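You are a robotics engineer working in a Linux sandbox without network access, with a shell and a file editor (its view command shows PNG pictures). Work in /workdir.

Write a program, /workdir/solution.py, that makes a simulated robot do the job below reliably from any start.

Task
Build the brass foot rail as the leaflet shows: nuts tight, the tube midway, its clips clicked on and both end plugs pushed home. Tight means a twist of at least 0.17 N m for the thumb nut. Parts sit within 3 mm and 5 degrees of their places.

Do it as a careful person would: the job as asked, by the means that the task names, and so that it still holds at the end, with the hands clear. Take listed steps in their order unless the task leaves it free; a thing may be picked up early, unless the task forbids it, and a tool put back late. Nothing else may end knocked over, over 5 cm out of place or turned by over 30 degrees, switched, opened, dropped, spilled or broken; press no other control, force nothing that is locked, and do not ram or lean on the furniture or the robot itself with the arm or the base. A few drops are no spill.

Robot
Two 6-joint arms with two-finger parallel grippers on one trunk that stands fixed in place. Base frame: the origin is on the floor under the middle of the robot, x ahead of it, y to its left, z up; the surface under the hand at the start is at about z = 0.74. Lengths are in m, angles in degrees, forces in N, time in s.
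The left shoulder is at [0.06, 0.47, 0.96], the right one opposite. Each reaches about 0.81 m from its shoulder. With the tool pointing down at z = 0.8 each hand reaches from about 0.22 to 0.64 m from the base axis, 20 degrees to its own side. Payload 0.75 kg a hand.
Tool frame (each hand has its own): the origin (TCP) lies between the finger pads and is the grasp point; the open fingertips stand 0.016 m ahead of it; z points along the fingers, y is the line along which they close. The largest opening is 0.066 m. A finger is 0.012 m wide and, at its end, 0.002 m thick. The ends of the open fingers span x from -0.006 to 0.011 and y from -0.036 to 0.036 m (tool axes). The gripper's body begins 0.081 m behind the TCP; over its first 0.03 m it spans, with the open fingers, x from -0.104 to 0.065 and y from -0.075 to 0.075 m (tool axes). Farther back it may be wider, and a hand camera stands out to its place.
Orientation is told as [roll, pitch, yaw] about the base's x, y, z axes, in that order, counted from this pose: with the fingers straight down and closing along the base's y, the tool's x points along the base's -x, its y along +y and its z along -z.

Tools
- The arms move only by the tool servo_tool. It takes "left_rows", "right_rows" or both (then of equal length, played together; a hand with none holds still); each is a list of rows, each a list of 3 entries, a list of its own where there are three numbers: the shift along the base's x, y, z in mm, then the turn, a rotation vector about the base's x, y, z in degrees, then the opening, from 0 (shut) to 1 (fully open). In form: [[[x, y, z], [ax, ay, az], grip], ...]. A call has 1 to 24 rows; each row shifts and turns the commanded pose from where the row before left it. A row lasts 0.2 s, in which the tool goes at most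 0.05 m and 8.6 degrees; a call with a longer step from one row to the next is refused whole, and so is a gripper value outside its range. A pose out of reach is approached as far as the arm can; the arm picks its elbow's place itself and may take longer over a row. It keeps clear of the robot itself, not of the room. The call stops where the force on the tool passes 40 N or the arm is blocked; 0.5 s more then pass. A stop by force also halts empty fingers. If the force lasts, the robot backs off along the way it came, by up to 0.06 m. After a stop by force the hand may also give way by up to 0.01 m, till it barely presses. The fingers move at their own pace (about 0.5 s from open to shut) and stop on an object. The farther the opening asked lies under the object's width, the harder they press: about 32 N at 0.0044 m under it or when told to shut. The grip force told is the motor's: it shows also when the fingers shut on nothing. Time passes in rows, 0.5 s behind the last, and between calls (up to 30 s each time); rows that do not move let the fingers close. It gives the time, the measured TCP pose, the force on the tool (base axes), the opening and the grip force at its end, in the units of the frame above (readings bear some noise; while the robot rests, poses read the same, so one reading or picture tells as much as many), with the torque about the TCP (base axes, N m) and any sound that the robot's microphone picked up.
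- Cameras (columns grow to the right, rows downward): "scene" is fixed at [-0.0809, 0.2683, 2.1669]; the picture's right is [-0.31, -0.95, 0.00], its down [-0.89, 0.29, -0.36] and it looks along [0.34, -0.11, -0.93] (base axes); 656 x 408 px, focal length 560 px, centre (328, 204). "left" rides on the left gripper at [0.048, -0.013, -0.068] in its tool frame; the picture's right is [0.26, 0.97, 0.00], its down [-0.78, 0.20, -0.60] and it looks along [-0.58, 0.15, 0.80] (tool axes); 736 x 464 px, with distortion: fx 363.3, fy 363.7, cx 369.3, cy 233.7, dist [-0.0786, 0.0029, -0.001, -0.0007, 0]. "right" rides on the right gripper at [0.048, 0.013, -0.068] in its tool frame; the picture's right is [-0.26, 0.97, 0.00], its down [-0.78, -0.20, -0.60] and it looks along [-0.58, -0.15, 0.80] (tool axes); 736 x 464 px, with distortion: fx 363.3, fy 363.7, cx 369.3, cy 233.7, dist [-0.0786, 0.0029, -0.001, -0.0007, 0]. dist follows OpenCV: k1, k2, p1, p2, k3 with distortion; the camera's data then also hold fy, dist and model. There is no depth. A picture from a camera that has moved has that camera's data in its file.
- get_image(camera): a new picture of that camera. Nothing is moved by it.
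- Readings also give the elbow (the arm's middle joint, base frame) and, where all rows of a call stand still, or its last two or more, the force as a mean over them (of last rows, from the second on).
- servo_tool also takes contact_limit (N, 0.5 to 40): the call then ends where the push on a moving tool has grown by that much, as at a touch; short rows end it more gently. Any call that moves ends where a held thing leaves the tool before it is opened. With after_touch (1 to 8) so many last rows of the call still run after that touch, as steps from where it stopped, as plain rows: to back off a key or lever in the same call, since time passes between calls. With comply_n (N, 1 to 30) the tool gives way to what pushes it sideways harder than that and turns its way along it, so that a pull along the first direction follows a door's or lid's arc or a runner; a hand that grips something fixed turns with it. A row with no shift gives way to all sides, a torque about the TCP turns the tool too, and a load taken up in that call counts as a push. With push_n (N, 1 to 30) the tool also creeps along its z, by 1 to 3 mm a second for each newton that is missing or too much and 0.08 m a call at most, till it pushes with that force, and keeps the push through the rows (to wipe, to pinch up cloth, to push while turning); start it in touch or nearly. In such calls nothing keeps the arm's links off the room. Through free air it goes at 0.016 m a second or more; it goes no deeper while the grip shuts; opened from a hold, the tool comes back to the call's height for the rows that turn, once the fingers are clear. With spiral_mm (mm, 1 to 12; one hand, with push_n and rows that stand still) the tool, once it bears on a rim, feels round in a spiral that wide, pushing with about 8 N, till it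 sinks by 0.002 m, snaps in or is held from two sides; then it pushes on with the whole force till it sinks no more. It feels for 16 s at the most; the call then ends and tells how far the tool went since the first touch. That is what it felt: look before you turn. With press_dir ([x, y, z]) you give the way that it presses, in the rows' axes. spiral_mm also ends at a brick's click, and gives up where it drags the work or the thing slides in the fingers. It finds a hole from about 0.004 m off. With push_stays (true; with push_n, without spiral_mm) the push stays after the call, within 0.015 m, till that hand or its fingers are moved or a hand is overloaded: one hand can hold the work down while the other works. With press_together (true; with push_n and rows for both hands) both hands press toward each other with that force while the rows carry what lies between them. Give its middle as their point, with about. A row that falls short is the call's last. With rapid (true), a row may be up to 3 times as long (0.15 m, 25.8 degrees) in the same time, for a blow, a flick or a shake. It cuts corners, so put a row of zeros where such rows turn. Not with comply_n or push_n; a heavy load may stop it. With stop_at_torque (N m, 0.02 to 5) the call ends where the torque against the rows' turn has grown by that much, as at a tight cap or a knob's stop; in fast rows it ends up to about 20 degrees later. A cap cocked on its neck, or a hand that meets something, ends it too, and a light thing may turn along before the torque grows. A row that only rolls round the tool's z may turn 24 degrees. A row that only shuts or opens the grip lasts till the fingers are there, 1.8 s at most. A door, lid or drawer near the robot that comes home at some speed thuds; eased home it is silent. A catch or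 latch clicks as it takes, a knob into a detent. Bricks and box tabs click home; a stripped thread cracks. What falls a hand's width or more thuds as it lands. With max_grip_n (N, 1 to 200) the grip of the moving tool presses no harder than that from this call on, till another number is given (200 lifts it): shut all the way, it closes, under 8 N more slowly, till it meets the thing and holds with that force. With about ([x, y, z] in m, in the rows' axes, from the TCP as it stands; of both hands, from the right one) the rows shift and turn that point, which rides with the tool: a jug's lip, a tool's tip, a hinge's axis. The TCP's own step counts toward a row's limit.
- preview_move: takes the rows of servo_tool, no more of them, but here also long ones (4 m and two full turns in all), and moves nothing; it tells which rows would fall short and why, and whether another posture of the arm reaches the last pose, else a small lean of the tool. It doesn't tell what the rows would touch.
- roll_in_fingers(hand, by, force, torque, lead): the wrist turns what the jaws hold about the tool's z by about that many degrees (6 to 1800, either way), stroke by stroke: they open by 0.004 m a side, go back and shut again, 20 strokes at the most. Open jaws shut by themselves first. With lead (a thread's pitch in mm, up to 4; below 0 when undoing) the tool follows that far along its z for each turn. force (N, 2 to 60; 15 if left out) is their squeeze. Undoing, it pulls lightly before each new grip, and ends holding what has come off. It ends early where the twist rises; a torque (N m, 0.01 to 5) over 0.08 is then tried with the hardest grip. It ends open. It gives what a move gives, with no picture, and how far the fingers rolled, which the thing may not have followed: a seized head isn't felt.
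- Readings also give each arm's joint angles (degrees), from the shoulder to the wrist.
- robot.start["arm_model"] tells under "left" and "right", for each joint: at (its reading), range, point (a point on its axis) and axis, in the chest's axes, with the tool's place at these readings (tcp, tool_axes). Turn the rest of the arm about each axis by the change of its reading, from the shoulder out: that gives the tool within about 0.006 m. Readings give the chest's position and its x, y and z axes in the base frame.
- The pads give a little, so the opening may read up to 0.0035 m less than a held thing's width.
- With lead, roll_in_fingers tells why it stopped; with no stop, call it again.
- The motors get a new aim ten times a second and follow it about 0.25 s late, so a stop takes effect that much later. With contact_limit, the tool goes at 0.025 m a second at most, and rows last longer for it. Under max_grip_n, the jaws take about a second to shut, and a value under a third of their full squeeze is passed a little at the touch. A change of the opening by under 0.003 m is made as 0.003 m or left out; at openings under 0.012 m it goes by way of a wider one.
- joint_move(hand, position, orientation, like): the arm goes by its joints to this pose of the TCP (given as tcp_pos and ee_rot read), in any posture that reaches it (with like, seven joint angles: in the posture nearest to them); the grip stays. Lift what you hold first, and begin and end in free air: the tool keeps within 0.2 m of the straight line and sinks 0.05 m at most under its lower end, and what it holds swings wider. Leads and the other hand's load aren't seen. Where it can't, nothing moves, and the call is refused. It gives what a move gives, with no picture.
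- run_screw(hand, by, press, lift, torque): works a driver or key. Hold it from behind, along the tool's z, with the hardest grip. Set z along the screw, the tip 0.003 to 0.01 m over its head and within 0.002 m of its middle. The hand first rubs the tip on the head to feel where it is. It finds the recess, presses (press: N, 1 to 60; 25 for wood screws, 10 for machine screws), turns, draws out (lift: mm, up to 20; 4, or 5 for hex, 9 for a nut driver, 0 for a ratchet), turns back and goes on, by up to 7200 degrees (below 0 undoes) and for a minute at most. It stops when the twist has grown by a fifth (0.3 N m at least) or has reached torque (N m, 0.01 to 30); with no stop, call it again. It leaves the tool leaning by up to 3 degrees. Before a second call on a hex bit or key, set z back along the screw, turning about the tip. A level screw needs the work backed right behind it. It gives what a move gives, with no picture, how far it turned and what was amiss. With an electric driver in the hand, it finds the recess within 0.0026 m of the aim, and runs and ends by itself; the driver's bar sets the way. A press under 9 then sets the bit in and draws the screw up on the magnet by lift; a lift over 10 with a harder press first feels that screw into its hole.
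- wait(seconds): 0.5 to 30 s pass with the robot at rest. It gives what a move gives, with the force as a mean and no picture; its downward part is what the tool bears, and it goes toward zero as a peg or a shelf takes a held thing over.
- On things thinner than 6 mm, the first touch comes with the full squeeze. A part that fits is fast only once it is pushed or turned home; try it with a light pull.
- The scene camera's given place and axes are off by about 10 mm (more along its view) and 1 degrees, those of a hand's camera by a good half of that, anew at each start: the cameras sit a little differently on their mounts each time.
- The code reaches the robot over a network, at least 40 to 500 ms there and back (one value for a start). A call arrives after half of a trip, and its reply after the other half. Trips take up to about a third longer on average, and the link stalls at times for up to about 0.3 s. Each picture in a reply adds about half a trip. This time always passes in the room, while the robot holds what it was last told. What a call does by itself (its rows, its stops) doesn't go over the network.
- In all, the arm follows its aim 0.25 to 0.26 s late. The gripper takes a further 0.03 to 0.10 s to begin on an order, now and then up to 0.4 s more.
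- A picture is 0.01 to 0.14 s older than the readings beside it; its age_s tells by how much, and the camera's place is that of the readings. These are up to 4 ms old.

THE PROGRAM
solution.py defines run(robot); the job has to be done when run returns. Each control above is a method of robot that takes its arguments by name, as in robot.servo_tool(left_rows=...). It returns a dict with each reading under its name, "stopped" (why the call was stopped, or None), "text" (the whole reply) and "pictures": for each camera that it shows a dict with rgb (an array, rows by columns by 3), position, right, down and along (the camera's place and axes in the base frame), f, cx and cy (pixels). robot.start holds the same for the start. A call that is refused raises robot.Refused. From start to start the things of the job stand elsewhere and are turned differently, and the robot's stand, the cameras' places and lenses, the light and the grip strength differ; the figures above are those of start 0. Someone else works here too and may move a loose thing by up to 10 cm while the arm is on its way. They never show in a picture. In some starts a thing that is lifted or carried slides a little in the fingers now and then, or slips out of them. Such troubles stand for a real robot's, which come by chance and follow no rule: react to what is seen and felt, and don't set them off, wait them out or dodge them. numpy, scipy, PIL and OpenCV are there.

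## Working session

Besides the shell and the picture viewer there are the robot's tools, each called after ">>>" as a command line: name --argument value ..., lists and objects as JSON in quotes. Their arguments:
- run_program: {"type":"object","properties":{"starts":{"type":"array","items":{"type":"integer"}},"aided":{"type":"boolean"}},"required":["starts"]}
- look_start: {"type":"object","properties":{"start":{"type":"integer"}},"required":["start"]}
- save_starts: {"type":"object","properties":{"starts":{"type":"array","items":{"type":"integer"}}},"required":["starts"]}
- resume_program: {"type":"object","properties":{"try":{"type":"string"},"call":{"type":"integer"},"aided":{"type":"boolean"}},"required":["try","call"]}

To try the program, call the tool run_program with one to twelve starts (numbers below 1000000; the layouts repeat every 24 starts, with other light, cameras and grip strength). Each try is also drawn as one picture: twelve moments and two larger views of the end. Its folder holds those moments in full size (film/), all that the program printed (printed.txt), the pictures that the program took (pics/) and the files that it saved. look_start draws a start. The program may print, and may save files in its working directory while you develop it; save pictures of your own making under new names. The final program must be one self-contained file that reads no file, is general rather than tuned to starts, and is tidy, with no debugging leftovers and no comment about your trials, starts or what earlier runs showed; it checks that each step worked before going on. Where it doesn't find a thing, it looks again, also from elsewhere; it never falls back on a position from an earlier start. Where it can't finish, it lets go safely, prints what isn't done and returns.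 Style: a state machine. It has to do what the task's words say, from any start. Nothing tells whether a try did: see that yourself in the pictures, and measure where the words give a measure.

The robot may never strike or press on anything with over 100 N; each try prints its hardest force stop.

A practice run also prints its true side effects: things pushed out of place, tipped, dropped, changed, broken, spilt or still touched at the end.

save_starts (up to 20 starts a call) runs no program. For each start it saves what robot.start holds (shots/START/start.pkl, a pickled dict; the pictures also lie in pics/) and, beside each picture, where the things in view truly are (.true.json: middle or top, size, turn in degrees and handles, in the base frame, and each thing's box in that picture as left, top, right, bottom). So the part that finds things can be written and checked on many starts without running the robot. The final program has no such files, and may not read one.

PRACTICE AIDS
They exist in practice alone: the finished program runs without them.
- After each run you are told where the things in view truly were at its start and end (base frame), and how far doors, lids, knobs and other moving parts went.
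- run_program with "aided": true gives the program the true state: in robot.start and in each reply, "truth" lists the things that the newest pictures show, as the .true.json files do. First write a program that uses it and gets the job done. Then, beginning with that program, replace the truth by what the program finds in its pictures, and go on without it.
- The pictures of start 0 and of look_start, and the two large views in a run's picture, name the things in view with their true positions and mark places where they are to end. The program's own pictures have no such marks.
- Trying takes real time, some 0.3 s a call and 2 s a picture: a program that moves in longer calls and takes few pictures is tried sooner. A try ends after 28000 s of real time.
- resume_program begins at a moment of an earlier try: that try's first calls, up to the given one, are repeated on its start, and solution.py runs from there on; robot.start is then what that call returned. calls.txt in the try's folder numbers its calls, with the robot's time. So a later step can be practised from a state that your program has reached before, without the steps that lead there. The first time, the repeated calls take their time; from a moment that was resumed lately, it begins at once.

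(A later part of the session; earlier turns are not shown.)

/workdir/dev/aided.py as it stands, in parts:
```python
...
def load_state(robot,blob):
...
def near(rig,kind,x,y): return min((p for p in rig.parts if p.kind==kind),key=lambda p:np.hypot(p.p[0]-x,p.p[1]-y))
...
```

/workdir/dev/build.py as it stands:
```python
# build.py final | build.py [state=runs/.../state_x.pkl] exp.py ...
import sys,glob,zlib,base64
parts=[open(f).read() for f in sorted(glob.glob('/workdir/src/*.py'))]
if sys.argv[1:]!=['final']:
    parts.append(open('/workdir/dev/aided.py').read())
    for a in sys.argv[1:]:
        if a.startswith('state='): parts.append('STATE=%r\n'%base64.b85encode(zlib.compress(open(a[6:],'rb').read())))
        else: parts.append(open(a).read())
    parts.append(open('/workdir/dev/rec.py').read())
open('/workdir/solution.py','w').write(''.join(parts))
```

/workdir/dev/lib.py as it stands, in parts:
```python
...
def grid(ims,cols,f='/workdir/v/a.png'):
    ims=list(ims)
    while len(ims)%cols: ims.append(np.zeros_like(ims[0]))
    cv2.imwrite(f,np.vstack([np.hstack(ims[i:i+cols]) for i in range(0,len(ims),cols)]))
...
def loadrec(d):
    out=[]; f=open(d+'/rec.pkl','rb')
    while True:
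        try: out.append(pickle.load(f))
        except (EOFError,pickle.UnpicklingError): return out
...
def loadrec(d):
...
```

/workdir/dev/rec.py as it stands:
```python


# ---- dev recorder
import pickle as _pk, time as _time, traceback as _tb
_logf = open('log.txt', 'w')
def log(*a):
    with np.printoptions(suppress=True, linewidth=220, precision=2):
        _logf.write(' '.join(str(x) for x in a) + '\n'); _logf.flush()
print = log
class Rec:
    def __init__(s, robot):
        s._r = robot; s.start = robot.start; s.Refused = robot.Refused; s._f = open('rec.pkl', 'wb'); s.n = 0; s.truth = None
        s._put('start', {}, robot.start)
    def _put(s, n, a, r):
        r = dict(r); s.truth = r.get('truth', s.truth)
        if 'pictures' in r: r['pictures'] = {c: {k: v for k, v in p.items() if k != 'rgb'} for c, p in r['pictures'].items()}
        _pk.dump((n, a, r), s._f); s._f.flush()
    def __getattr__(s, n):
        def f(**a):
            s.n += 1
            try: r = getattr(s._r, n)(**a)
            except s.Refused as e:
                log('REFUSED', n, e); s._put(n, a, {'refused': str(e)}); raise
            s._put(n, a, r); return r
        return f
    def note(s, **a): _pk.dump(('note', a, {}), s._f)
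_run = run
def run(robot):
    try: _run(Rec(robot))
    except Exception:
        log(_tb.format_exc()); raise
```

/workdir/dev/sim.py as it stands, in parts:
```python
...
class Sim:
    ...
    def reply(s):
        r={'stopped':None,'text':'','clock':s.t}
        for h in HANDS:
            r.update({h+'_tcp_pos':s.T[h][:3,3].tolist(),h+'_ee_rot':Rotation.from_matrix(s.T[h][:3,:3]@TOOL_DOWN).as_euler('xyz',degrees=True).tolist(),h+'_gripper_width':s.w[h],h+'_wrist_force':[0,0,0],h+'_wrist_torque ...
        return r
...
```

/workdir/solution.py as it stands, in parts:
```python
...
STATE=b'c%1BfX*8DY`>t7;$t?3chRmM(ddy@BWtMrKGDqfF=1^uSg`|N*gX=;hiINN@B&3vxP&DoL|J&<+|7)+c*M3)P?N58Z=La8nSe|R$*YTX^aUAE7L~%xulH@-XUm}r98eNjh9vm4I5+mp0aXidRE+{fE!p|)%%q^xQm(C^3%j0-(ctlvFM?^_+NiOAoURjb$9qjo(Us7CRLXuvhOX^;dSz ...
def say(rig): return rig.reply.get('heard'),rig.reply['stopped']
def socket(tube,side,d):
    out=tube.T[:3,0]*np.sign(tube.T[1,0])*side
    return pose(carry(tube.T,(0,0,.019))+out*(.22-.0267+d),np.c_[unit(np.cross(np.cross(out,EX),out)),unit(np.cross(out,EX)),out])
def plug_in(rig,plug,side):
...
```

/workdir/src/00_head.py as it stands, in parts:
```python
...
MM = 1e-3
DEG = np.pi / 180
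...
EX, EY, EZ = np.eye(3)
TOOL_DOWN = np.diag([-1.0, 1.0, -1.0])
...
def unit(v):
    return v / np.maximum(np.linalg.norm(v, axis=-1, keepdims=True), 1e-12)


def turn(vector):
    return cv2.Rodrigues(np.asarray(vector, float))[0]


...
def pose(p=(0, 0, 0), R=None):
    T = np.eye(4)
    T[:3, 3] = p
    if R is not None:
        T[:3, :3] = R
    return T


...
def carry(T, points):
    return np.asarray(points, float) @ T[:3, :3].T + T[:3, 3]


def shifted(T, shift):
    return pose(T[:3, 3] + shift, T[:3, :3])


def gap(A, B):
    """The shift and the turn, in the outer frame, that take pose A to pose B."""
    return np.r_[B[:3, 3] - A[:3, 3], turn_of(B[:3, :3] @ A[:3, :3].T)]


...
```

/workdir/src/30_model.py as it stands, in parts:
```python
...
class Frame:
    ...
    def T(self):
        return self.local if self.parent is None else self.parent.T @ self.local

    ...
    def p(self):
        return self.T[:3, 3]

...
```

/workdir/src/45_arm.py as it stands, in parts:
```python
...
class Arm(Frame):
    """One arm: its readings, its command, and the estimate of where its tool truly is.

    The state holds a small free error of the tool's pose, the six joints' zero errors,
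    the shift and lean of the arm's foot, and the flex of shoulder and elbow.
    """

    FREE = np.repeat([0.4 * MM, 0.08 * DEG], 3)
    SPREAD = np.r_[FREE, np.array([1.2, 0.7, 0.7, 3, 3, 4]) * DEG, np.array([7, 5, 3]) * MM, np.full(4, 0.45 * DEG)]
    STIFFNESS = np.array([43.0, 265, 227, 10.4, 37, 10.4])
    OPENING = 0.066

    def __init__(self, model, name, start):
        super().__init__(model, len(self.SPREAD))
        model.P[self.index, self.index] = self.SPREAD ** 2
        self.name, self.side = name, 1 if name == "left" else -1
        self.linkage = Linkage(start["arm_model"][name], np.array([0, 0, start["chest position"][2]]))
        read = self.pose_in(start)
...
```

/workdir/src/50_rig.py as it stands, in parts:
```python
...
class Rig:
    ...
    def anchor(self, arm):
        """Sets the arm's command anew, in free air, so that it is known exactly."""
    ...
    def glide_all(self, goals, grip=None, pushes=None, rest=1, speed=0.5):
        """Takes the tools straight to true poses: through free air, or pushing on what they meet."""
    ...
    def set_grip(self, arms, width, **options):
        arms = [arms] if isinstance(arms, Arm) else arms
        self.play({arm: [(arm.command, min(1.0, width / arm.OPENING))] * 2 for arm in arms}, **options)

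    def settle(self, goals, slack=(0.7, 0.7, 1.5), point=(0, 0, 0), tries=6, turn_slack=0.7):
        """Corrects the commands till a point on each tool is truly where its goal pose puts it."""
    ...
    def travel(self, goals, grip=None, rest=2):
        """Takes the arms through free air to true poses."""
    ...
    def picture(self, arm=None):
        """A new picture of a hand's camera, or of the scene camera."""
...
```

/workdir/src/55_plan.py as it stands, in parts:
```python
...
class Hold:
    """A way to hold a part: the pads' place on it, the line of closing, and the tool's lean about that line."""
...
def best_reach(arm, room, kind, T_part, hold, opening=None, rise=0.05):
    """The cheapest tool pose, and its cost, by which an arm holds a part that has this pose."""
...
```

```bash
cd /workdir; d=$(ls -d runs/* | tail -1); echo $d; cat $d/log.txt; ls $d/pics | grep png | tr '\n' ' '
```

```text
runs/022_start9
plan plug right 3.35 (array([275., -30., 740.]), 0.0) time 3.6
grasp plug right lean 0 [ 0.  0. 31.] found 0.7168481257363459 shift [ 0.03 -0.27 -0.05 -0.   -0.   -0.  ]
  at [-0.62  0.22 -0.34 -0.06  0.2   0.24]
  width 0.0365 [-0.61  0.02 -0.56 -0.16  0.21  0.13]
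  hold [0.62] [ 0.05 -0.16  0.31 -0.29 -0.62 -0.06] width 0.0365
put down [-0.65  0.15 -1.15 -0.26  0.12 -0.29] [-0.8 -0.8  6.2]
  seen [0.7517575987523326] [-0.53  0.06 -0.18  0.01 -0.01 -0.08]
plan plug left 0.34 None time 0.4
grasp plug left lean 0 [ 0.  0. 31.] found 0.7255190025162309 shift [-0.58 -0.88 -0.1  -0.   -0.01 -0.21]
  at [-0.68  0.16 -1.08  0.02  0.12  0.13]
  width 0.0365 [-0.5   0.46 -0.82  0.15  0.07  0.02]
planned [ -2.    63.07  89.54 -89.38  91.54  69.15]
  hold [0.4  0.67 0.54] [ 0.57 -0.06 -0.41  0.33  0.25  0.47] width 0.0365
[-2.35 58.71  0.86 -0.52 -0.57 -0.76] [([0.459, 0.303, 0.833], -1.0, 90, [0.807, 0.859]), ([0.459, -0.194, 0.832], 3.0, 93, [0.804, 0.86])] [([0.46, 0.028, 0.832], -174.0, 90, [0.813, 0.851])] [460.14  29.   812.99]
  hold [0.39 0.59 0.52] [ 0.07  0.03 -0.07 -0.04  0.09  0.23] width 0.0365
[-1.9  38.91  0.88 -0.28 -0.16 -0.52] [([0.459, 0.284, 0.833], 0.0, 90, [0.807, 0.859]), ([0.459, -0.194, 0.832], 3.0, 93, [0.804, 0.86])] [460.1   29.62 812.92]
settled True [ 0.8  30.89  0.53 -0.13  0.12 -0.  ] [ 2.7  0.  -6.2]
in 0.018 0 [ 0.32 17.94  0.41 -0.04 -0.16 -0.2 ] [ 5.7  1.7 -7.7] (None, None)
in 0.005 0 [ 0.25  4.84  0.1   0.05 -0.23 -0.1 ] [ 4.8  1.6 -6.2] (None, None)
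[([0.461, 0.252, 0.832], -1.0, 93, [0.805, 0.859]), ([0.459, -0.194, 0.832], 3.0, 93, [0.804, 0.86])] [([0.46, 0.028, 0.832], -162.0, 90, [0.813, 0.851])]
SAVED z call 334
left 0.31898135304244013 0 [  1.92  63.34  89.2  -85.8   93.49  69.04]
right 0.41993988913432984 0 [  4.99  62.85  91.04  97.17  87.48 -64.9 ]
see [0.5596797336267941, 0.7562862156027546, 0.6027500968815869, 0.43462611869829837] [460.07  29.91 812.93] [-0.4   5.99 -0.69] [([0.461, 0.252, 0.832], -1.0, 93, [0.805, 0.859]), ([0.459, -0.194, 0.832], 3.0, 93, [0.804, 0.86])] [([0.46, 0.028, 0.832], -162.0, 90, [0.813, 0.851])]
see [0.5788105896449098, 0.41036683558589565, 0.5349381807205172, 0.3800336390484509] [460.06  29.17 812.97] [-0.22 -7.51 -0.07] [([0.461, 0.252, 0.832], -1.0, 93, [0.805, 0.859]), ([0.459, -0.194, 0.832], 3.0, 93, [0.804, 0.86])] [([0.46, 0.028, 0.832], -162.0, 90, [0.813, 0.851])]
True [array([ 1.  ,  2.59,  0.37, -0.05, -0.13, -0.17]), array([ 0.93, -3.87,  0.49, -0.08, -0.47, -0.08])]
press 1 [array([-1.35, -3.2 ,  1.21, -0.24, -0.11, -0.39]), array([-1.69,  2.88, -0.37,  0.02, -0.17,  0.32])] [ 4.   1.8 -6.3] [ 0.6 -1.4  1.9] (None, None)
press 3 [array([-1.92, -5.04,  0.69, -0.14, -0.01, -0.58]), array([-1.84,  2.99, -0.2 ,  0.01, -0.17,  0.42])] [-4.7  1.4  4.2] [ 0.1 -3.4 -5.7] (None, None)
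press 6 [array([-1.61, -4.87,  0.49, -0.24, -0.11, -0.69]), array([-2.08,  3.2 , -0.23, -0.09, -0.07,  0.52])] [-3.6  8.   2.6] [-3.4 -9.4  0.1] (None, None)
press 9 [array([-1.51, -4.76,  0.48, -0.24, -0.01, -0.59]), array([-2.21,  3.41, -0.15, -0.1 , -0.07,  0.63])] [ 3.8 13.9 -6.2] [  0.  -13.1   0.7] (None, None)
press 12 [array([-1.21, -4.63,  0.36, -0.24, -0.01, -0.39]), array([-2.45,  3.44, -0.25,  0.01, -0.27,  0.53])] [ 1.7 20.  -6. ] [  5.7 -17.3  -2.6] (None, None)
press 15 [array([-1.01, -4.43,  0.36, -0.24, -0.01, -0.39]), array([-2.67,  3.53, -0.08, -0.1 , -0.16,  0.73])] [ 0.  24.8 -4.8] [ -3.1 -24.1   0.3] (None, None)
press 18 [array([-1.51, -5.03,  0.82, -0.43,  0.1 , -0.21]), array([-3.62,  3.26, -1.14,  0.01,  0.14,  0.53])] [ 4.8  3.5 -1.4] [ 3.8 -3.9  2.4] (None, None)
press 21 [array([-1.51, -4.93,  0.71, -0.43, -0.  , -0.21]), array([-3.94,  3.37, -0.95,  0.01, -0.36,  0.54])] [0.7 9.1 2.2] [ 7.  -8.3 -5.5] (None, None)
press 24 [array([-1.41, -4.82,  0.7 , -0.42, -0.4 , -0.12]), array([-4.76,  3.36, -0.55,  0.01, -0.36,  0.64])] [ 2.7 13.8 -0.8] [  8.4 -12.5  -3.7] (None, None)
press 27 [array([-1.42, -4.78,  0.67, -0.51, -0.3 ,  0.16]), array([-5.69,  3.2 , -0.31,  0.22, -0.26,  0.45])] [ 7.5 19.9 -1.3] [ 11.3 -16.6   0.4] (None, None)
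[([0.461, 0.245, 0.832], -1.0, 90, [0.806, 0.858]), ([0.457, -0.188, 0.832], -1.0, 90, [0.806, 0.859])] [([0.459, 0.028, 0.833], -17.0, 90, [0.813, 0.852])]
[([0.461, 0.245, 0.832], -1.0, 90, [0.806, 0.858]), ([0.457, -0.188, 0.832], -1.0, 90, [0.806, 0.859])] [([0.459, 0.028, 0.833], -17.0, 90, [0.813, 0.852])]
[array([21.78, 43.2 , -0.54, -0.62, -0.15,  6.27]), array([ 27.42, -45.32,  -0.3 ,   0.47,  -0.56,  -7.14])]
see [0.5888200657123037, 0.0, 0.6475065254004984, 0.0] [460.06  29.54 812.95] [-0.01  0.06 -0.05] [([0.461, 0.245, 0.832], 0.0, 90, [0.806, 0.858]), ([0.459, -0.188, 0.832], 0.0, 90, [0.805, 0.859])] [([0.46, 0.028, 0.832], -171.0, 90, [0.813, 0.851])]
see [0.6406341167124071, 0.0, 0.4868421363056721, 0.0] [459.97  28.92 812.86] [-0.03 -0.6  -0.06] [([0.461, 0.245, 0.832], 0.0, 90, [0.806, 0.858]), ([0.459, -0.188, 0.832], 0.0, 90, [0.805, 0.859])] [([0.46, 0.028, 0.832], -171.0, 90, [0.813, 0.851])]
SAVED p call 355
343_right.png 345_right.png 354_right.png 359_right.png 363_left.png 374_left.png 376_left.png 384_left.png 386_left.png 387_right.png 401_left.png 402_right.png 405_left.png 406_right.png 
```

```bash
cd /workdir; cat > dev/t25.py <<'EOF'
exec(open('dev/lib.py').read())
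R=[e for e in loadrec('runs/022_start9') if e[0]!='note']
for i,(n,a,r) in enumerate(R):
    if i>=42 and n=='servo_tool':
        print(i,len(a.get('left_rows',[])),np.sum([x[0] for x in a['left_rows']],0),np.sum([x[1] for x in a['left_rows']],0),r['left_tcp_pos'],r['left_wrist_force'],r['left_wrist_torque'],r['clock'],[l for l in r['text'].split('\n') if l and not l.startswith(('left','right','chest','clock'))],[k for k in r if not k.startswith(('left','right','chest','clock','text','stopped','pictures','truth'))])
ims=[cv2.imread(f'runs/022_start9/pics/{n}.png') for n in ('386_left','401_left','405_left','406_right')]
grid([cv2.resize(i,None,fx=.75,fy=.75,interpolation=cv2.INTER_AREA) for i in ims],2)
EOF
python3 dev/t25.py
```

```text
42 4 [ -1.71 -35.78   8.23] [-0.09 -0.76 -0.32] [0.4606, 0.2865, 0.8354] [6.6, 0.1, -6.9] [-0.08, 0.12, -0.14] 495.0 [] []Traceback (most recent call last):
  File "/workdir/dev/t25.py", line 5, in <module>
    print(i,len(a.get('left_rows',[])),np.sum([x[0] for x in a['left_rows']],0),np.sum([x[1] for x in a['left_rows']],0),r['left_tcp_pos'],r['left_wrist_force'],r['left_wrist_torque'],r['clock'],[l for l in r['text'].split('\n') if l and not l.startswith(('left','right','chest','clock'))],[k for k in r if not k.startswith(('left','right','chest','clock','text','stopped','pictures','truth'))])
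                                                             ~^^^^^^^^^^^^^
KeyError: 'left_rows'
```

View /workdir/v/a.png

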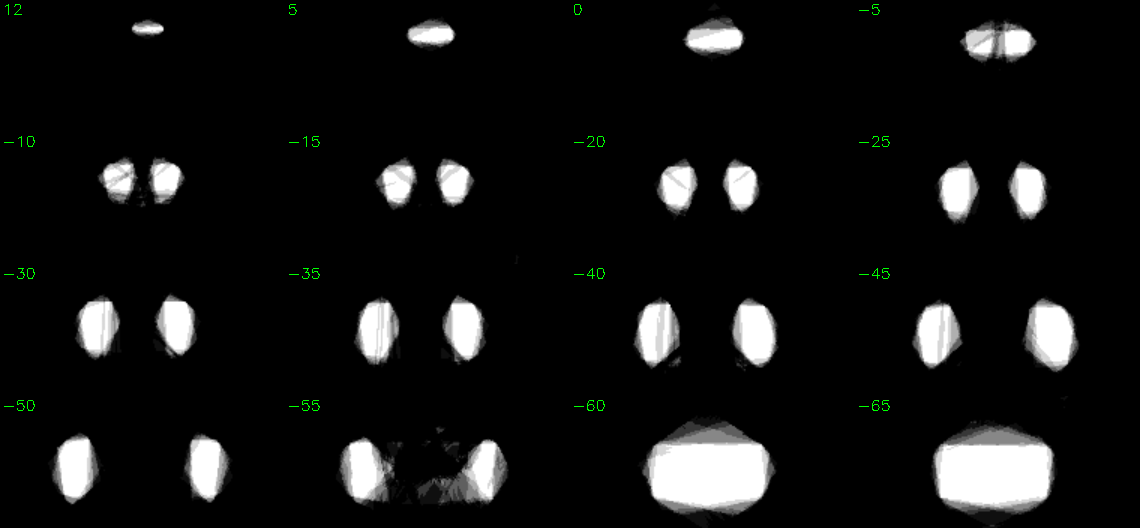

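```bash
cd /workdir; sed -i "s/if i>=42 and n=='servo_tool':/if i>=42 and n=='servo_tool' and 'left_rows' in a:/" dev/t25.py; python3 dev/t25.py
```

```text
42 4 [ -1.71 -35.78   8.23] [-0.09 -0.76 -0.32] [0.4606, 0.2865, 0.8354] [6.6, 0.1, -6.9] [-0.08, 0.12, -0.14] 495.0 [] []
44 3 [-2.22 -7.53  0.15] [-0.02  0.08 -0.44] [0.4582, 0.2808, 0.8364] [4.0, 1.8, -6.3] [-0.06, 0.07, -0.09] 497.5 [] []
45 3 [-1.67 -3.19 -8.77] [ 0.1   1.33 -0.54] [0.4576, 0.279, 0.8359] [-4.7, 1.4, 4.2] [0.19, -0.08, 0.02] 498.7 [] []
46 4 [ -4.98 -11.12   1.79] [-0.06 -0.43 -1.46] [0.4579, 0.2792, 0.8357] [-3.6, 8.0, 2.6] [-0.1, -0.11, 0.06] 500.2 [] []
47 4 [ -5.79 -10.97   6.9 ] [-0.03 -0.47 -1.45] [0.458, 0.2793, 0.8357] [3.8, 13.9, -6.2] [-0.08, -0.11, 0.03] 501.6 [] []
48 4 [ -5.76 -10.83   0.08] [-0.06 -0.2  -1.45] [0.4583, 0.2794, 0.8356] [1.7, 20.0, -6.0] [-0.05, -0.03, 0.0] 503.0 [] []
49 4 [ -5.08 -10.78   0.1 ] [-0.01  0.08 -1.46] [0.4585, 0.2796, 0.8356] [0.0, 24.8, -4.8] [-0.04, -0.08, -0.01] 504.5 [] []
50 4 [ -7.34 -10.42   0.06] [-0.03  0.07 -1.45] [0.458, 0.279, 0.8361] [4.8, 3.5, -1.4] [0.13, 0.07, 0.14] 506.4 [] []
51 4 [ -4.13 -10.75  -1.68] [-0.02 -0.03 -1.46] [0.458, 0.2791, 0.836] [0.7, 9.1, 2.2] [-0.13, 0.12, 0.08] 507.9 [] []
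52 4 [ -6.62 -10.3    1.3 ] [-0.06 -0.16 -1.46] [0.4581, 0.2792, 0.836] [2.7, 13.8, -0.8] [0.1, 0.08, 0.05] 509.3 [] []
53 4 [-7.55 -9.99 -1.09] [ 0.    0.18 -1.46] [0.4581, 0.2792, 0.836] [7.5, 19.9, -1.3] [-0.07, 0.09, -0.02] 510.8 [] []
56 12 [49.75 90.16 -2.37] [-0.37  0.11 12.92] [0.4818, 0.3259, 0.8346] [-5.6, -1.2, 5.1] [0.1, -0.08, 0.13] 514.2 [] []
57 7 [ 0.5  32.3   3.23] [ 0.67 -0.17 -0.45] [0.4848, 0.3624, 0.836] [-3.4, -0.4, 2.6] [0.11, -0.06, 0.16] 516.3 [] []
```

View /workdir/v/a.png

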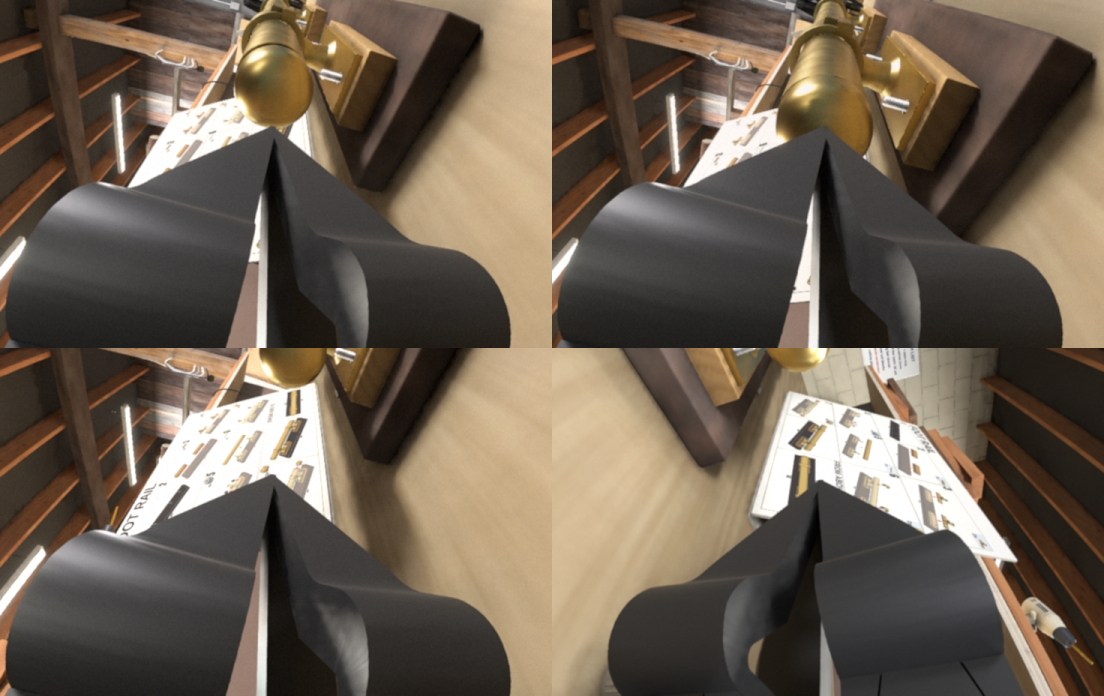

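```bash
cd /workdir; python3 - <<'EOF'
exec(open('dev/lib.py').read())
R=[e for e in loadrec('runs/022_start9') if e[0]!='note']
for i in (44,45,49,50): print(i,[l for l in R[i][2]['text'].split('\n') if not any(k in l for k in ('elbow','angles','ee_rot','chest','width','grasp_force','torque'))],R[i][2]['stopped'])
print([(i,e[2].get('heard')) for i,e in enumerate(R) if e[2].get('heard')])
import json
for i in (41,54,55,58,59):
    print(i,R[i][0],[t for t in R[i][2].get('truth',[]) if 'plug' in t['name'] or 'tube' in t['name']][:3] if i in(41,59) else '')
EOF
tail -30 runs/022_start9/calls.txt | cut -c1-200
```

```text
44 ['clock: 497.5', 'left_tcp_pos: [0.4582, 0.2808, 0.8364]', 'left_wrist_force: [4.0, 1.8, -6.3]', 'left_mean force: [4.95, 1.15, -6.38]', 'right_tcp_pos: [0.4691, -0.2324, 0.8328]', 'right_wrist_force: [0.6, -1.4, 1.9]', 'right_mean force: [-0.56, -1.18, 2.33]', "left joints allow a turn about the tool's z of: [100.0, -240.0]", "right joints allow a turn about the tool's z of: [240.0, -110.0]"] None
45 ['clock: 498.7', 'left_tcp_pos: [0.4576, 0.279, 0.8359]', 'left_wrist_force: [-4.7, 1.4, 4.2]', 'left_mean force: [-3.58, 2.22, 3.38]', 'right_tcp_pos: [0.469, -0.2323, 0.833]', 'right_wrist_force: [0.1, -3.4, -5.7]', 'right_mean force: [-0.02, -2.98, -3.94]', "left joints allow a turn about the tool's z of: [100.0, -240.0]", "right joints allow a turn about the tool's z of: [240.0, -110.0]"] None
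49 ['clock: 504.5', 'left_tcp_pos: [0.4585, 0.2796, 0.8356]', 'left_wrist_force: [0.0, 24.8, -4.8]', 'left_mean force: [-0.33, 24.42, -5.4]', 'right_tcp_pos: [0.4683, -0.2318, 0.8332]', 'right_wrist_force: [-3.1, -24.1, 0.3]', 'right_mean force: [-1.71, -24.36, -0.6]', "left joints allow a turn about the tool's z of: [100.0, -240.0]", "right joints allow a turn about the tool's z of: [240.0, -110.0]"] None
50 ['clock: 506.4', 'left_tcp_pos: [0.458, 0.279, 0.8361]', 'left_wrist_force: [4.8, 3.5, -1.4]', 'left_mean force: [4.49, 3.72, -1.71]', 'right_tcp_pos: [0.4674, -0.2321, 0.8321]', 'right_wrist_force: [3.8, -3.9, 2.4]', 'right_mean force: [4.3, -3.52, 1.13]', "left joints allow a turn about the tool's z of: [100.0, -240.0]", "right joints allow a turn about the tool's z of: [240.0, -110.0]"] None
[]
41 get_image [{'name': 'brass tube', 'centre': [0.46, 0.028, 0.832], 'size': [0.038, 0.038, 0.44], 'yaw': -162.0, 'tilt': 90, 'foot_top_z': [0.813, 0.851]}, {'name': 'end plug', 'centre': [0.461, 0.252, 0.832], 'size': [0.038, 0.038, 0.045], 'yaw': -1.0, 'tilt': 93, 'foot_top_z': [0.805, 0.859]}, {'name': 'end plug', 'centre': [0.459, -0.194, 0.832], 'size': [0.038, 0.038, 0.045], 'yaw': 3.0, 'tilt': 93, 'foot_top_z': [0.804, 0.86]}]
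54 get_image 
55 get_image 
58 get_image 
59 get_image [{'name': 'brass tube', 'centre': [0.46, 0.028, 0.832], 'size': [0.038, 0.038, 0.44], 'yaw': -171.0, 'tilt': 90, 'foot_top_z': [0.813, 0.851]}, {'name': 'end plug', 'centre': [0.461, 0.245, 0.832], 'size': [0.038, 0.038, 0.045], 'yaw': 0.0, 'tilt': 90, 'foot_top_z': [0.806, 0.858]}, {'name': 'end plug', 'centre': [0.459, -0.188, 0.832], 'size': [0.038, 0.038, 0.045], 'yaw': 0.0, 'tilt': 90, 'foot_top_z': [0.805, 0.859]}]
326 478.4 s servo_tool
327 478.6 s get_image
328 480.2 s servo_tool
329 481.6 s servo_tool
330 483.2 s servo_tool
331 484.7 s servo_tool
332 485.9 s servo_tool
333 487.6 s servo_tool
334 487.7 s get_image
335 492.4 s servo_tool
336 492.6 s get_image
337 493.1 s get_image
338 495.0 s servo_tool
339 496.2 s servo_tool
340 497.5 s servo_tool
341 498.7 s servo_tool
342 500.2 s servo_tool
343 501.6 s servo_tool
344 503.0 s servo_tool
345 504.5 s servo_tool
346 506.4 s servo_tool
347 507.9 s servo_tool
348 509.3 s servo_tool
349 510.8 s servo_tool
350 510.9 s get_image
351 511.1 s get_image
352 514.2 s servo_tool
353 516.3 s servo_tool
354 516.4 s get_image
355 516.8 s get_image
```

```bash
cd /workdir
sed -i 's/STIFFNESS = np.array(\[43.0, /STIFFNESS = np.array([80.0, /' src/45_arm.py
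cat > dev/e10.py <<'EOF'
def say(rig): return rig.reply.get('heard'),rig.reply['stopped']
def socket(tube,side,d):
    out=tube.T[:3,0]*np.sign(tube.T[1,0])*side
    return pose(carry(tube.T,(0,0,.019))+out*(.22-.0267+d),np.c_[unit(np.cross(np.cross(out,EX),out)),unit(np.cross(out,EX)),out])
def ys(rig): return [t['centre'][1] for t in rig.robot.truth if 'plug' in t['name'] or 'tube' in t['name']]
def pull_test(rig,tube):
    L,R=rig.arms; plugs=[p for p in rig.parts if p.kind=='plug']
    room=rig.room(tube,*plugs); P={a:best_reach(a,room,'plug',socket(tube,a.side,0),Hold((0,0,35),EY,38,0),rise=.02)[1] for a in rig.arms}
    out={a:socket(tube,a.side,0)[:3,2] for a in P}
    rig.travel({a:shifted(P[a],out[a]*.03) for a in P},grip=.85)
    rig.glide_all(P); log(rig.settle(P,(1,1,1),tries=3)); rig.set_grip(rig.arms,0); log('w',L.width,R.width,[gap(P[a],a.T)[:3]/MM for a in P])
    P={a:a.T for a in P}
    for f in (1,2,3,5,7,10,13):
        rig.glide_all(P,pushes={a:out[a]*f for a in P},speed=.25,rest=2); log('pull',f,[gap(P[a],a.T)[:3]/MM for a in P],L.force,R.force,L.width,R.width,say(rig))
        if sum(gap(P[a],a.T)[:3]@out[a] for a in P)>.004: break
    rig.picture(L); log(ys(rig)); rig.picture(R); log(ys(rig))
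    rig.glide_all({a:a.T for a in P},pushes={a:0*EZ for a in P},speed=.25); rig.set_grip(rig.arms,.056)
def run(robot):
    rig=load_state(robot,STATE); L,R=rig.arms; tube=near(rig,'tube',0,0)
    for a in rig.arms: rig.anchor(a)
    pull_test(rig,tube)
EOF
python3 dev/build.py state=runs/022_start9/state_p.pkl dev/e10.py
```

```text
(no output)
```

>>> resume_program --try "022_start9" --call 355 --aided true

```text
start 9: the program ran to its end; ended at 537 s after 17 calls; force stops 0; side effects: none; picture: runs/023_start9/film.png
truly, at the start (base frame, m): oak block middle [0.392, 0.429, 0.749], turned 0.0 degrees; rail bracket middle [0.635, -0.364, 0.766], turned 103.0 degrees; oak block middle [0.372, 0.273, 0.749], turned -91.0 degrees; rail bracket middle [0.306, -0.294, 0.766], turned 120.0 degrees; brass tube middle [0.28, 0.02, 0.771], turned 180.0 degrees; end plug middle [0.499, -0.29, 0.762], turned -101.0 degrees; end plug middle [0.315, -0.42, 0.762], turned -88.0 degrees; thumb nut middle [0.229, 0.016, 0.746], turned -89.0 degrees; thumb nut middle [0.333, -0.052, 0.746], turned 180.0 degrees; thumb nut middle [0.386, -0.043, 0.746], turned -55.0 degrees; thumb nut middle [0.527, -0.344, 0.746], turned -105.0 degrees; saddle clip middle [0.449, 0.285, 0.757], turned -25.0 degrees; saddle clip middle [0.562, 0.336, 0.757], turned 148.0 degrees; leaflet middle [0.689, 0.015, 0.873], turned -94.0 degrees
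truly, at the end (base frame, m): oak block middle [0.46, 0.155, 0.771], turned -90.0 degrees; rail bracket middle [0.459, -0.114, 0.807], turned 90.0 degrees; oak block middle [0.459, -0.116, 0.771], turned 90.0 degrees; rail bracket middle [0.461, 0.155, 0.807], turned -90.0 degrees; brass tube middle [0.46, 0.027, 0.832], turned -1.0 degrees; end plug middle [0.461, 0.251, 0.832], turned -2.0 degrees; end plug middle [0.459, -0.189, 0.832], turned 0.0 degrees; thumb nut middle [0.229, 0.016, 0.746], turned -89.0 degrees; thumb nut middle [0.333, -0.052, 0.746], turned 180.0 degrees; thumb nut middle [0.386, -0.043, 0.746], turned -55.0 degrees; saddle clip middle [0.459, -0.114, 0.84], turned -90.0 degrees; saddle clip middle [0.461, 0.155, 0.84], turned 90.0 degrees; leaflet middle [0.689, 0.015, 0.873], turned -94.0 degrees
```

```bash
cd /workdir; d=$(ls -d runs/* | tail -1); echo $d; cat $d/log.txt; ls $d/pics | grep png | tr '\n' ' '
```

```text
runs/023_start9
True
w 0.0357 0.0375 [array([ 0.09, -0.14,  0.58]), array([-0.06,  0.51,  0.92])]
pull 1 [array([ 0.1, -0. , -0. ]), array([-0.02, -0.09,  0.09])] [-1.8 -0.6 -0.3] [ 0.5  1.2 -2.8] 0.0357 0.0375 (None, None)
pull 2 [array([-0.01,  1.  , -0.11]), array([-0.03, -0.08,  0.09])] [-4.8 -1.1  0.3] [-1.6  1.9 -2.4] 0.0357 0.0375 (None, None)
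pull 3 [array([-0.01,  1.08, -0.11]), array([ 0.05, -0.18,  0.08])] [-3.7 -1.6  0.8] [-1.3  2.  -1.4] 0.0357 0.0375 (None, None)
pull 5 [array([ 0.38,  2.11, -0.01]), array([ 0.24, -0.47,  0.08])] [ 0.1 -2.   0.5] [-2.2  2.8 -1.8] 0.0357 0.0375 (None, None)
pull 7 [array([ 0.94,  5.73, -0.31]), array([ 0.63, -0.95, -0.12])] [-1.9 -2.6  1.1] [-0.6  4.  -2.8] 0.0357 0.0375 (None, None)
[0.027, 0.25, -0.189]
[0.027, 0.25, -0.189]
407_right.png 422_left.png 423_right.png 
```

```bash
cd /workdir; cat > dev/e11.py <<'EOF'
def say(rig): return rig.reply.get('heard'),rig.reply['stopped']
def socket(tube,side,d):
    out=tube.T[:3,0]*np.sign(tube.T[1,0])*side
    return pose(carry(tube.T,(0,0,.019))+out*(.22-.0267+d),np.c_[unit(np.cross(np.cross(out,EX),out)),unit(np.cross(out,EX)),out])
def ys(rig): return [t['centre'][1] for t in rig.robot.truth if 'plug' in t['name'] or 'tube' in t['name']]
def seams(rig,tube):
    G={}
    for a in rig.arms:
        R=TOOL_DOWN@turn(EY*10*DEG); ray=R@unit(a.mount[:3,:3]@[0,-.1,1]); p=carry(socket(tube,a.side,0),(0,0,.0267))
        G[a]=pose(p-ray*.135-R@a.mount[:3,3],R)
    rig.travel(G,grip=1.0)
    for a in G: rig.picture(a); log(ys(rig))
def run(robot):
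    rig=load_state(robot,STATE); L,R=rig.arms; tube=near(rig,'tube',0,0)
    for a in rig.arms: rig.anchor(a)
    seams(rig,tube)
    plugs=[p for p in rig.parts if p.kind=='plug']
    room=rig.room(tube,*plugs); P={a:best_reach(a,room,'plug',socket(tube,a.side,0),Hold((0,0,35 if a is R else 15),EY,38,0),rise=.02)[1] for a in rig.arms}
    out={a:socket(tube,a.side,0)[:3,2] for a in P}
    rig.travel({a:shifted(P[a],out[a]*.05) for a in P},grip=.85)
    rig.glide_all(P); log(rig.settle(P,(1,1,1),tries=3)); rig.set_grip(rig.arms,0); log('w',L.width,R.width,[gap(P[a],a.T)[:3]/MM for a in P])
    P={a:a.T for a in P}
    for f in (2,4,6,9,12,15):
        rig.glide_all(P,pushes={a:out[a]*f for a in P},speed=.25,rest=2); log('pull',f,[gap(P[a],a.T)[:3]/MM for a in P],L.force,R.force,(L.command-L.q)/DEG,(R.command-R.q)/DEG,say(rig))
        if sum(gap(P[a],a.T)[:3]@out[a] for a in P)>.004: break
    rig.picture(L); log(ys(rig)); rig.picture(R); log(ys(rig))
    rig.glide_all({a:a.T for a in P},pushes={a:0*EZ for a in P},speed=.25); rig.set_grip(rig.arms,.056)
EOF
python3 dev/build.py state=runs/022_start9/state_p.pkl dev/e11.py
```

```text
(no output)
```

>>> resume_program --try "022_start9" --call 355 --aided true

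```text
start 9: the program ran to its end; ended at 544 s after 19 calls; force stops 0; side effects: none; picture: runs/024_start9/film.png
truly, at the start (base frame, m): oak block middle [0.392, 0.429, 0.749], turned 0.0 degrees; rail bracket middle [0.635, -0.364, 0.766], turned 103.0 degrees; oak block middle [0.372, 0.273, 0.749], turned -91.0 degrees; rail bracket middle [0.306, -0.294, 0.766], turned 120.0 degrees; brass tube middle [0.28, 0.02, 0.771], turned 180.0 degrees; end plug middle [0.499, -0.29, 0.762], turned -101.0 degrees; end plug middle [0.315, -0.42, 0.762], turned -88.0 degrees; thumb nut middle [0.229, 0.016, 0.746], turned -89.0 degrees; thumb nut middle [0.333, -0.052, 0.746], turned 180.0 degrees; thumb nut middle [0.386, -0.043, 0.746], turned -55.0 degrees; thumb nut middle [0.527, -0.344, 0.746], turned -105.0 degrees; saddle clip middle [0.449, 0.285, 0.757], turned -25.0 degrees; saddle clip middle [0.562, 0.336, 0.757], turned 148.0 degrees; leaflet middle [0.689, 0.015, 0.873], turned -94.0 degrees
truly, at the end (base frame, m): oak block middle [0.46, 0.155, 0.771], turned -90.0 degrees; rail bracket middle [0.459, -0.114, 0.807], turned 90.0 degrees; oak block middle [0.459, -0.116, 0.771], turned 90.0 degrees; rail bracket middle [0.46, 0.155, 0.807], turned -90.0 degrees; brass tube middle [0.46, 0.029, 0.832], turned 175.0 degrees; end plug middle [0.46, 0.245, 0.832], turned 0.0 degrees; end plug middle [0.459, -0.188, 0.832], turned 0.0 degrees; thumb nut middle [0.229, 0.016, 0.746], turned -89.0 degrees; thumb nut middle [0.333, -0.052, 0.746], turned 180.0 degrees; thumb nut middle [0.386, -0.043, 0.746], turned -55.0 degrees; saddle clip middle [0.459, -0.114, 0.84], turned -90.0 degrees; saddle clip middle [0.46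, 0.155, 0.84], turned 90.0 degrees; leaflet middle [0.689, 0.015, 0.873], turned -94.0 degrees
```

```bash
cd /workdir; d=$(ls -d runs/* | tail -1); echo $d; cat $d/log.txt; ls $d/pics | grep png | tr '\n' ' '; python3 - <<EOF
exec(open('dev/lib.py').read())
R=[e for e in loadrec('$d') if e[0]=='get_image'][:2]
ims=[cv2.imread(list(e[2]['pictures'].values())[0]['file']) for e in R]
grid([cv2.resize(i[90:300,240:500],None,fx=2,fy=2,interpolation=cv2.INTER_CUBIC) for i in ims],2)
EOF
```

```text
runs/024_start9
[0.028, 0.245, -0.188]
[0.028, 0.245, -0.188]
True
w 0.0377 0.0375 [array([ 0.45, -0.16,  0.15]), array([0.35, 0.37, 0.46])]
pull 2 [array([ 0. , -0.1,  0. ]), array([0. , 0. , 0.1])] [-2.6 -2.1  1.4] [-2.5  2.4 -1.3] [ 0.6  -1.07 -0.22 -0.15  0.23  0.07] [-0.54 -1.03 -0.59  0.24  0.34 -0.02] (None, None)
pull 4 [array([ 0. , -0.1,  0. ]), array([0. , 0. , 0.1])] [-0.8 -4.4 -0.6] [-0.3  3.7 -1.8] [ 1.23 -1.08 -0.21 -0.05  0.26  0.07] [-1.13 -0.87 -0.62  0.35  0.34 -0.05] (None, None)
pull 6 [array([-0.1, -0.2, -0. ]), array([0.1, 0. , 0.1])] [-2.9 -7.7  0.3] [-2.   5.6 -0.3] [ 1.81 -1.06 -0.22  0.05  0.3   0.05] [-1.72 -0.87 -0.58  0.47  0.35 -0.07] (None, None)
pull 9 [array([-0.09, -0.22,  0.11]), array([ 0.2, -0.1,  0.1])] [ -1.3 -10.6   0.6] [ 1.9  8.3 -3.1] [ 2.73 -1.   -0.24  0.12  0.3   0.08] [-2.58 -0.94 -0.38  0.65  0.34 -0.15] (None, None)
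pull 12 [array([-0.8 , -0.44,  0.4 ]), array([0.8 , 0.04, 0.4 ])] [  6.6 -13.7  -3.5] [-0.9 10.7  0. ] [ 3.62 -1.04  0.07  0.08  0.28  0.15] [-3.44 -1.   -0.24  0.6   0.34 -0.08] (None, None)
pull 15 [array([-0.69, -0.46,  0.42]), array([0.9 , 0.03, 0.39])] [ -3.9 -15.5   5. ] [-2.4 14.  -1.5] [ 4.6  -0.33 -0.34  0.11  0.26 -0.06] [-4.38 -0.96 -0.29  0.65  0.44  0.25] (None, None)
[0.029, 0.245, -0.188]
[0.029, 0.245, -0.188]
408_right.png 412_left.png 413_right.png 424_left.png 425_right.png 
```

View /workdir/v/a.png

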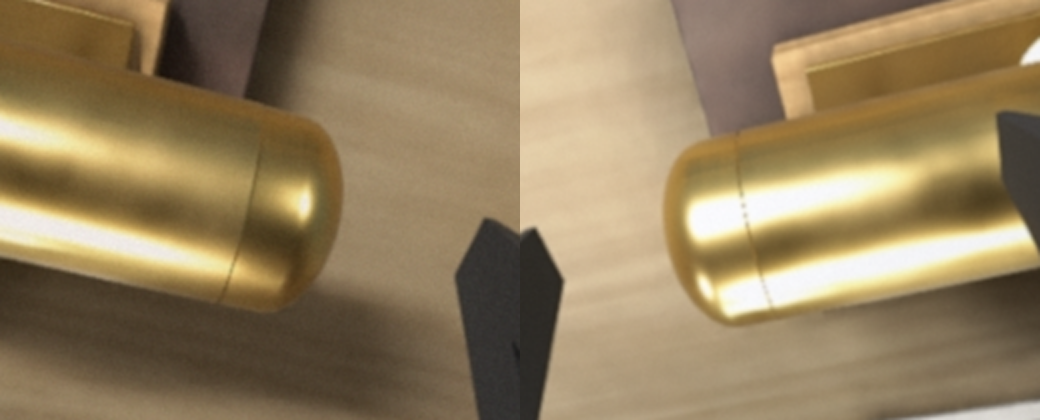

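```bash
cd /workdir; python3 - <<'EOF'
s=open('dev/e11.py').read()
s=s[:s.index('def run(robot)')]+'''def run(robot):
    rig=load_state(robot,STATE); L,R=rig.arms; tube=near(rig,'tube',0,0)
    for a in rig.arms: rig.anchor(a)
    plugs=[p for p in rig.parts if p.kind=='plug']
    room=rig.room(tube,*plugs); P={a:best_reach(a,room,'plug',socket(tube,a.side,0),Hold((0,0,34.5 if a is L else 15),EY,38,0),rise=.02)[1] for a in rig.arms}
    out={a:socket(tube,a.side,0)[:3,2] for a in P}
    rig.travel({a:shifted(P[a],out[a]*.05) for a in P},grip=.85)
    rig.glide_all(P); log(rig.settle(P,(1,1,1),tries=3)); rig.set_grip(rig.arms,0); log('w',L.width,R.width,[gap(P[a],a.T)[:3]/MM for a in P])
    P={a:a.T for a in P}
    def go(f):
        rig.glide_all(P,pushes={a:out[a]*f for a in P},speed=.25,rest=3); d=sum(gap(P[a],a.T)[:3]@out[a] for a in P)/MM
        log('f',f,'apart %.2f'%d,[gap(P[a],a.T)[:3]/MM for a in P],L.force,R.force,L.width,say(rig)); return d
    for f in (0,3,6,9,12,15,18,21,24):
        if f: go(-f)
        if go(5)<1.5: go(10); break
    rig.picture(L); log(ys(rig)); rig.picture(R); log(ys(rig))
    rig.glide_all({a:a.T for a in P},pushes={a:0*EZ for a in P},speed=.25); rig.set_grip(rig.arms,.056)
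'''
open('dev/e12.py','w').write(s)
EOF
python3 dev/build.py state=runs/022_start9/state_p.pkl dev/e12.py
```

```text
(no output)
```

>>> resume_program --try "022_start9" --call 355 --aided true

```text
start 9: the program ran to its end; ended at 569 s after 29 calls; force stops 0; side effects: rail plug0 is still touched; picture: runs/025_start9/film.png
truly, at the start (base frame, m): oak block middle [0.392, 0.429, 0.749], turned 0.0 degrees; rail bracket middle [0.635, -0.364, 0.766], turned 103.0 degrees; oak block middle [0.372, 0.273, 0.749], turned -91.0 degrees; rail bracket middle [0.306, -0.294, 0.766], turned 120.0 degrees; brass tube middle [0.28, 0.02, 0.771], turned 180.0 degrees; end plug middle [0.499, -0.29, 0.762], turned -101.0 degrees; end plug middle [0.315, -0.42, 0.762], turned -88.0 degrees; thumb nut middle [0.229, 0.016, 0.746], turned -89.0 degrees; thumb nut middle [0.333, -0.052, 0.746], turned 180.0 degrees; thumb nut middle [0.386, -0.043, 0.746], turned -55.0 degrees; thumb nut middle [0.527, -0.344, 0.746], turned -105.0 degrees; saddle clip middle [0.449, 0.285, 0.757], turned -25.0 degrees; saddle clip middle [0.562, 0.336, 0.757], turned 148.0 degrees; leaflet middle [0.689, 0.015, 0.873], turned -94.0 degrees
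truly, at the end (base frame, m): oak block middle [0.46, 0.155, 0.771], turned -90.0 degrees; rail bracket middle [0.46, -0.115, 0.807], turned 90.0 degrees; oak block middle [0.459, -0.116, 0.771], turned 90.0 degrees; rail bracket middle [0.461, 0.155, 0.807], turned -90.0 degrees; brass tube middle [0.46, 0.018, 0.832], turned -1.0 degrees; end plug middle [0.461, 0.255, 0.826], turned -12.0 degrees; end plug middle [0.46, -0.2, 0.832], turned 0.0 degrees; thumb nut middle [0.229, 0.016, 0.746], turned -89.0 degrees; thumb nut middle [0.333, -0.052, 0.746], turned 180.0 degrees; thumb nut middle [0.386, -0.043, 0.746], turned -55.0 degrees; saddle clip middle [0.46, -0.115, 0.84], turned -90.0 degrees; saddle clip middle [0.461, 0.155, 0.84], turned 90.0 degrees; leaflet middle [0.689, 0.015, 0.873], turned -94.0 degrees
```

```bash
cd /workdir; d=$(ls -d runs/* | tail -1); echo $d; cat $d/log.txt
```

```text
runs/025_start9
True
w 0.036 0.0377 [array([0.38, 0.29, 0.26]), array([-0.53,  0.27, -0.12])]
f 5 apart 3.96 [array([ 1.16,  3.17, -0.1 ]), array([ 0.09, -0.78,  0.11])] [-1.9 -1.7  1. ] [-0.2  4.5 -2.2] 0.036 (None, None)
f -3 apart -0.09 [array([ 0.41, -0.58, -0.21]), array([-0.02, -0.49,  0.2 ])] [-0.1  4.5  0.7] [-6.7 -6.3  6.5] 0.036 (None, None)
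f 5 apart 5.94 [array([ 1.24,  5.27, -0.21]), array([ 0.37, -0.68,  0.09])] [-7.2 -2.1  3.2] [-5.6  2.8  4.1] 0.036 (None, None)
f -6 apart -0.21 [array([ 0.6 , -0.19, -0.11]), array([0.16, 0.02, 0.38])] [ 1.9  8.7 -0.7] [ 5.8 -5.7 -5.4] 0.036 (None, None)
f 5 apart 5.34 [array([ 1.04,  5.06, -0.13]), array([ 0.26, -0.28,  0.18])] [ 2.1 -1.4 -0.6] [-2.6  2.8  2.5] 0.036 (None, None)
f -9 apart -0.20 [array([ 0.7 , -0.27, -0.03]), array([ 0.05, -0.07,  0.38])] [-2.5 10.8  1.9] [ 0.7 -9.6  0. ] 0.036 (None, None)
f 5 apart 6.34 [array([ 1.22,  5.87, -0.04]), array([ 0.35, -0.47,  0.18])] [ 0.6 -1.9  0.2] [-6.9  3.2  2.4] 0.036 (None, None)
f -12 apart -0.28 [array([ 0.7 , -0.26, -0.25]), array([0.04, 0.02, 0.37])] [-1.4 14.6 -0.3] [  3.2 -12.7  -1. ] 0.036 (None, None)
f 5 apart 5.63 [array([ 1.64,  5.16, -0.02]), array([ 0.13, -0.46,  0.18])] [-0.5 -1.2 -0.1] [ 3.9  3.8 -3.5] 0.036 (None, None)
f -15 apart -0.36 [array([ 0.69, -0.33, -0.27]), array([-0.17,  0.04,  0.48])] [ 2.4 14.9 -0.4] [  2.8 -14.2  -1.4] 0.036 (None, None)
f 5 apart 7.77 [array([ 1.71,  7.1 , -0.04]), array([ 0.43, -0.67, -0.03])] [-7.  -2.6  3.7] [-7.9  1.9  5. ] 0.036 (None, None)
f -18 apart -0.46 [array([ 1.3 , -0.35, -0.03]), array([-0.48,  0.11,  0.37])] [-3.7 19.2  1.9] [  8.4 -15.3  -6.3] 0.036 (None, None)
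f 5 apart 7.16 [array([ 1.82,  6.5 , -0.24]), array([ 0.12, -0.66,  0.08])] [ 3.6 -1.6  0.2] [ 0.6  2.9 -0.1] 0.036 (None, None)
f -21 apart -2.50 [array([ 1.52, -1.74, -0.44]), array([-1.6 ,  0.77,  0.07])] [-0.4 19.8  0.7] [  2.2 -18.1   0.5] 0.036 (None, None)
f 5 apart 5.90 [array([ 1.92,  5.92, -0.45]), array([-0.19,  0.02,  0.07])] [ 3.9 -1.7 -1.4] [-1.5  3.8 -0.4] 0.036 (None, None)
f -24 apart -11.42 [array([ 0.08, -7.52,  0.36]), array([-3.42,  3.91, -0.35])] [-5.3 21.   2.7] [  2.4 -18.9  -2. ] 0.036 (None, None)
f 5 apart 5.48 [array([2.04, 5.86, 0.28]), array([-0.9 ,  0.39, -0.83])] [ 1.  -2.6  0.1] [-5.9  3.2  2.3] 0.036 (None, None)
[0.018, 0.251, -0.2]
[0.018, 0.251, -0.2]
```

```bash
cd /workdir
ls runs/002_start1/pics runs/004_start0/pics runs/005_start0/pics pics | grep png | tr '\n' ' '; python3 - <<'EOF'
import cv2,glob,numpy as np
o=[]
for f in glob.glob('/workdir/runs/00[2-7]*/pics/*.png'):
    im=cv2.imread(f); w=(im.min(2)>170).mean(); o.append((w,f))
print(sorted(o)[::-1][:8])
EOF
```

```text
000_left.png 000_right.png 000_scene.png 000_left.png 000_right.png 000_scene.png 003_scene.png 005_left.png 007_left.png 010_left.png 012_left.png 014_left.png 016_left.png 018_left.png 000_left.png 000_right.png 000_scene.png 090_left.png 091_scene.png [(np.float64(0.3755475777736132), '/workdir/runs/004_start0/pics/018_left.png'), (np.float64(0.3602768928035982), '/workdir/runs/004_start0/pics/012_left.png'), (np.float64(0.35394314561469264), '/workdir/runs/004_start0/pics/016_left.png'), (np.float64(0.3194896692278861), '/workdir/runs/004_start0/pics/007_left.png'), (np.float64(0.3190211534857571), '/workdir/runs/004_start0/pics/014_left.png'), (np.float64(0.281001101011994), '/workdir/runs/004_start0/pics/010_left.png'), (np.float64(0.2163459285982009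), '/workdir/runs/004_start0/pics/005_left.png'), (np.float64(0.1632630950149925), '/workdir/runs/006_start0/pics/025_left.png')]
```

```bash
cd /workdir; python3 - <<'EOF'
exec(open('dev/lib.py').read())
grid([cv2.rotate(cv2.imread(f'runs/004_start0/pics/{n}_left.png'),cv2.ROTATE_180) for n in ('014','018')],2)
EOF
```

```text
(no output)
```

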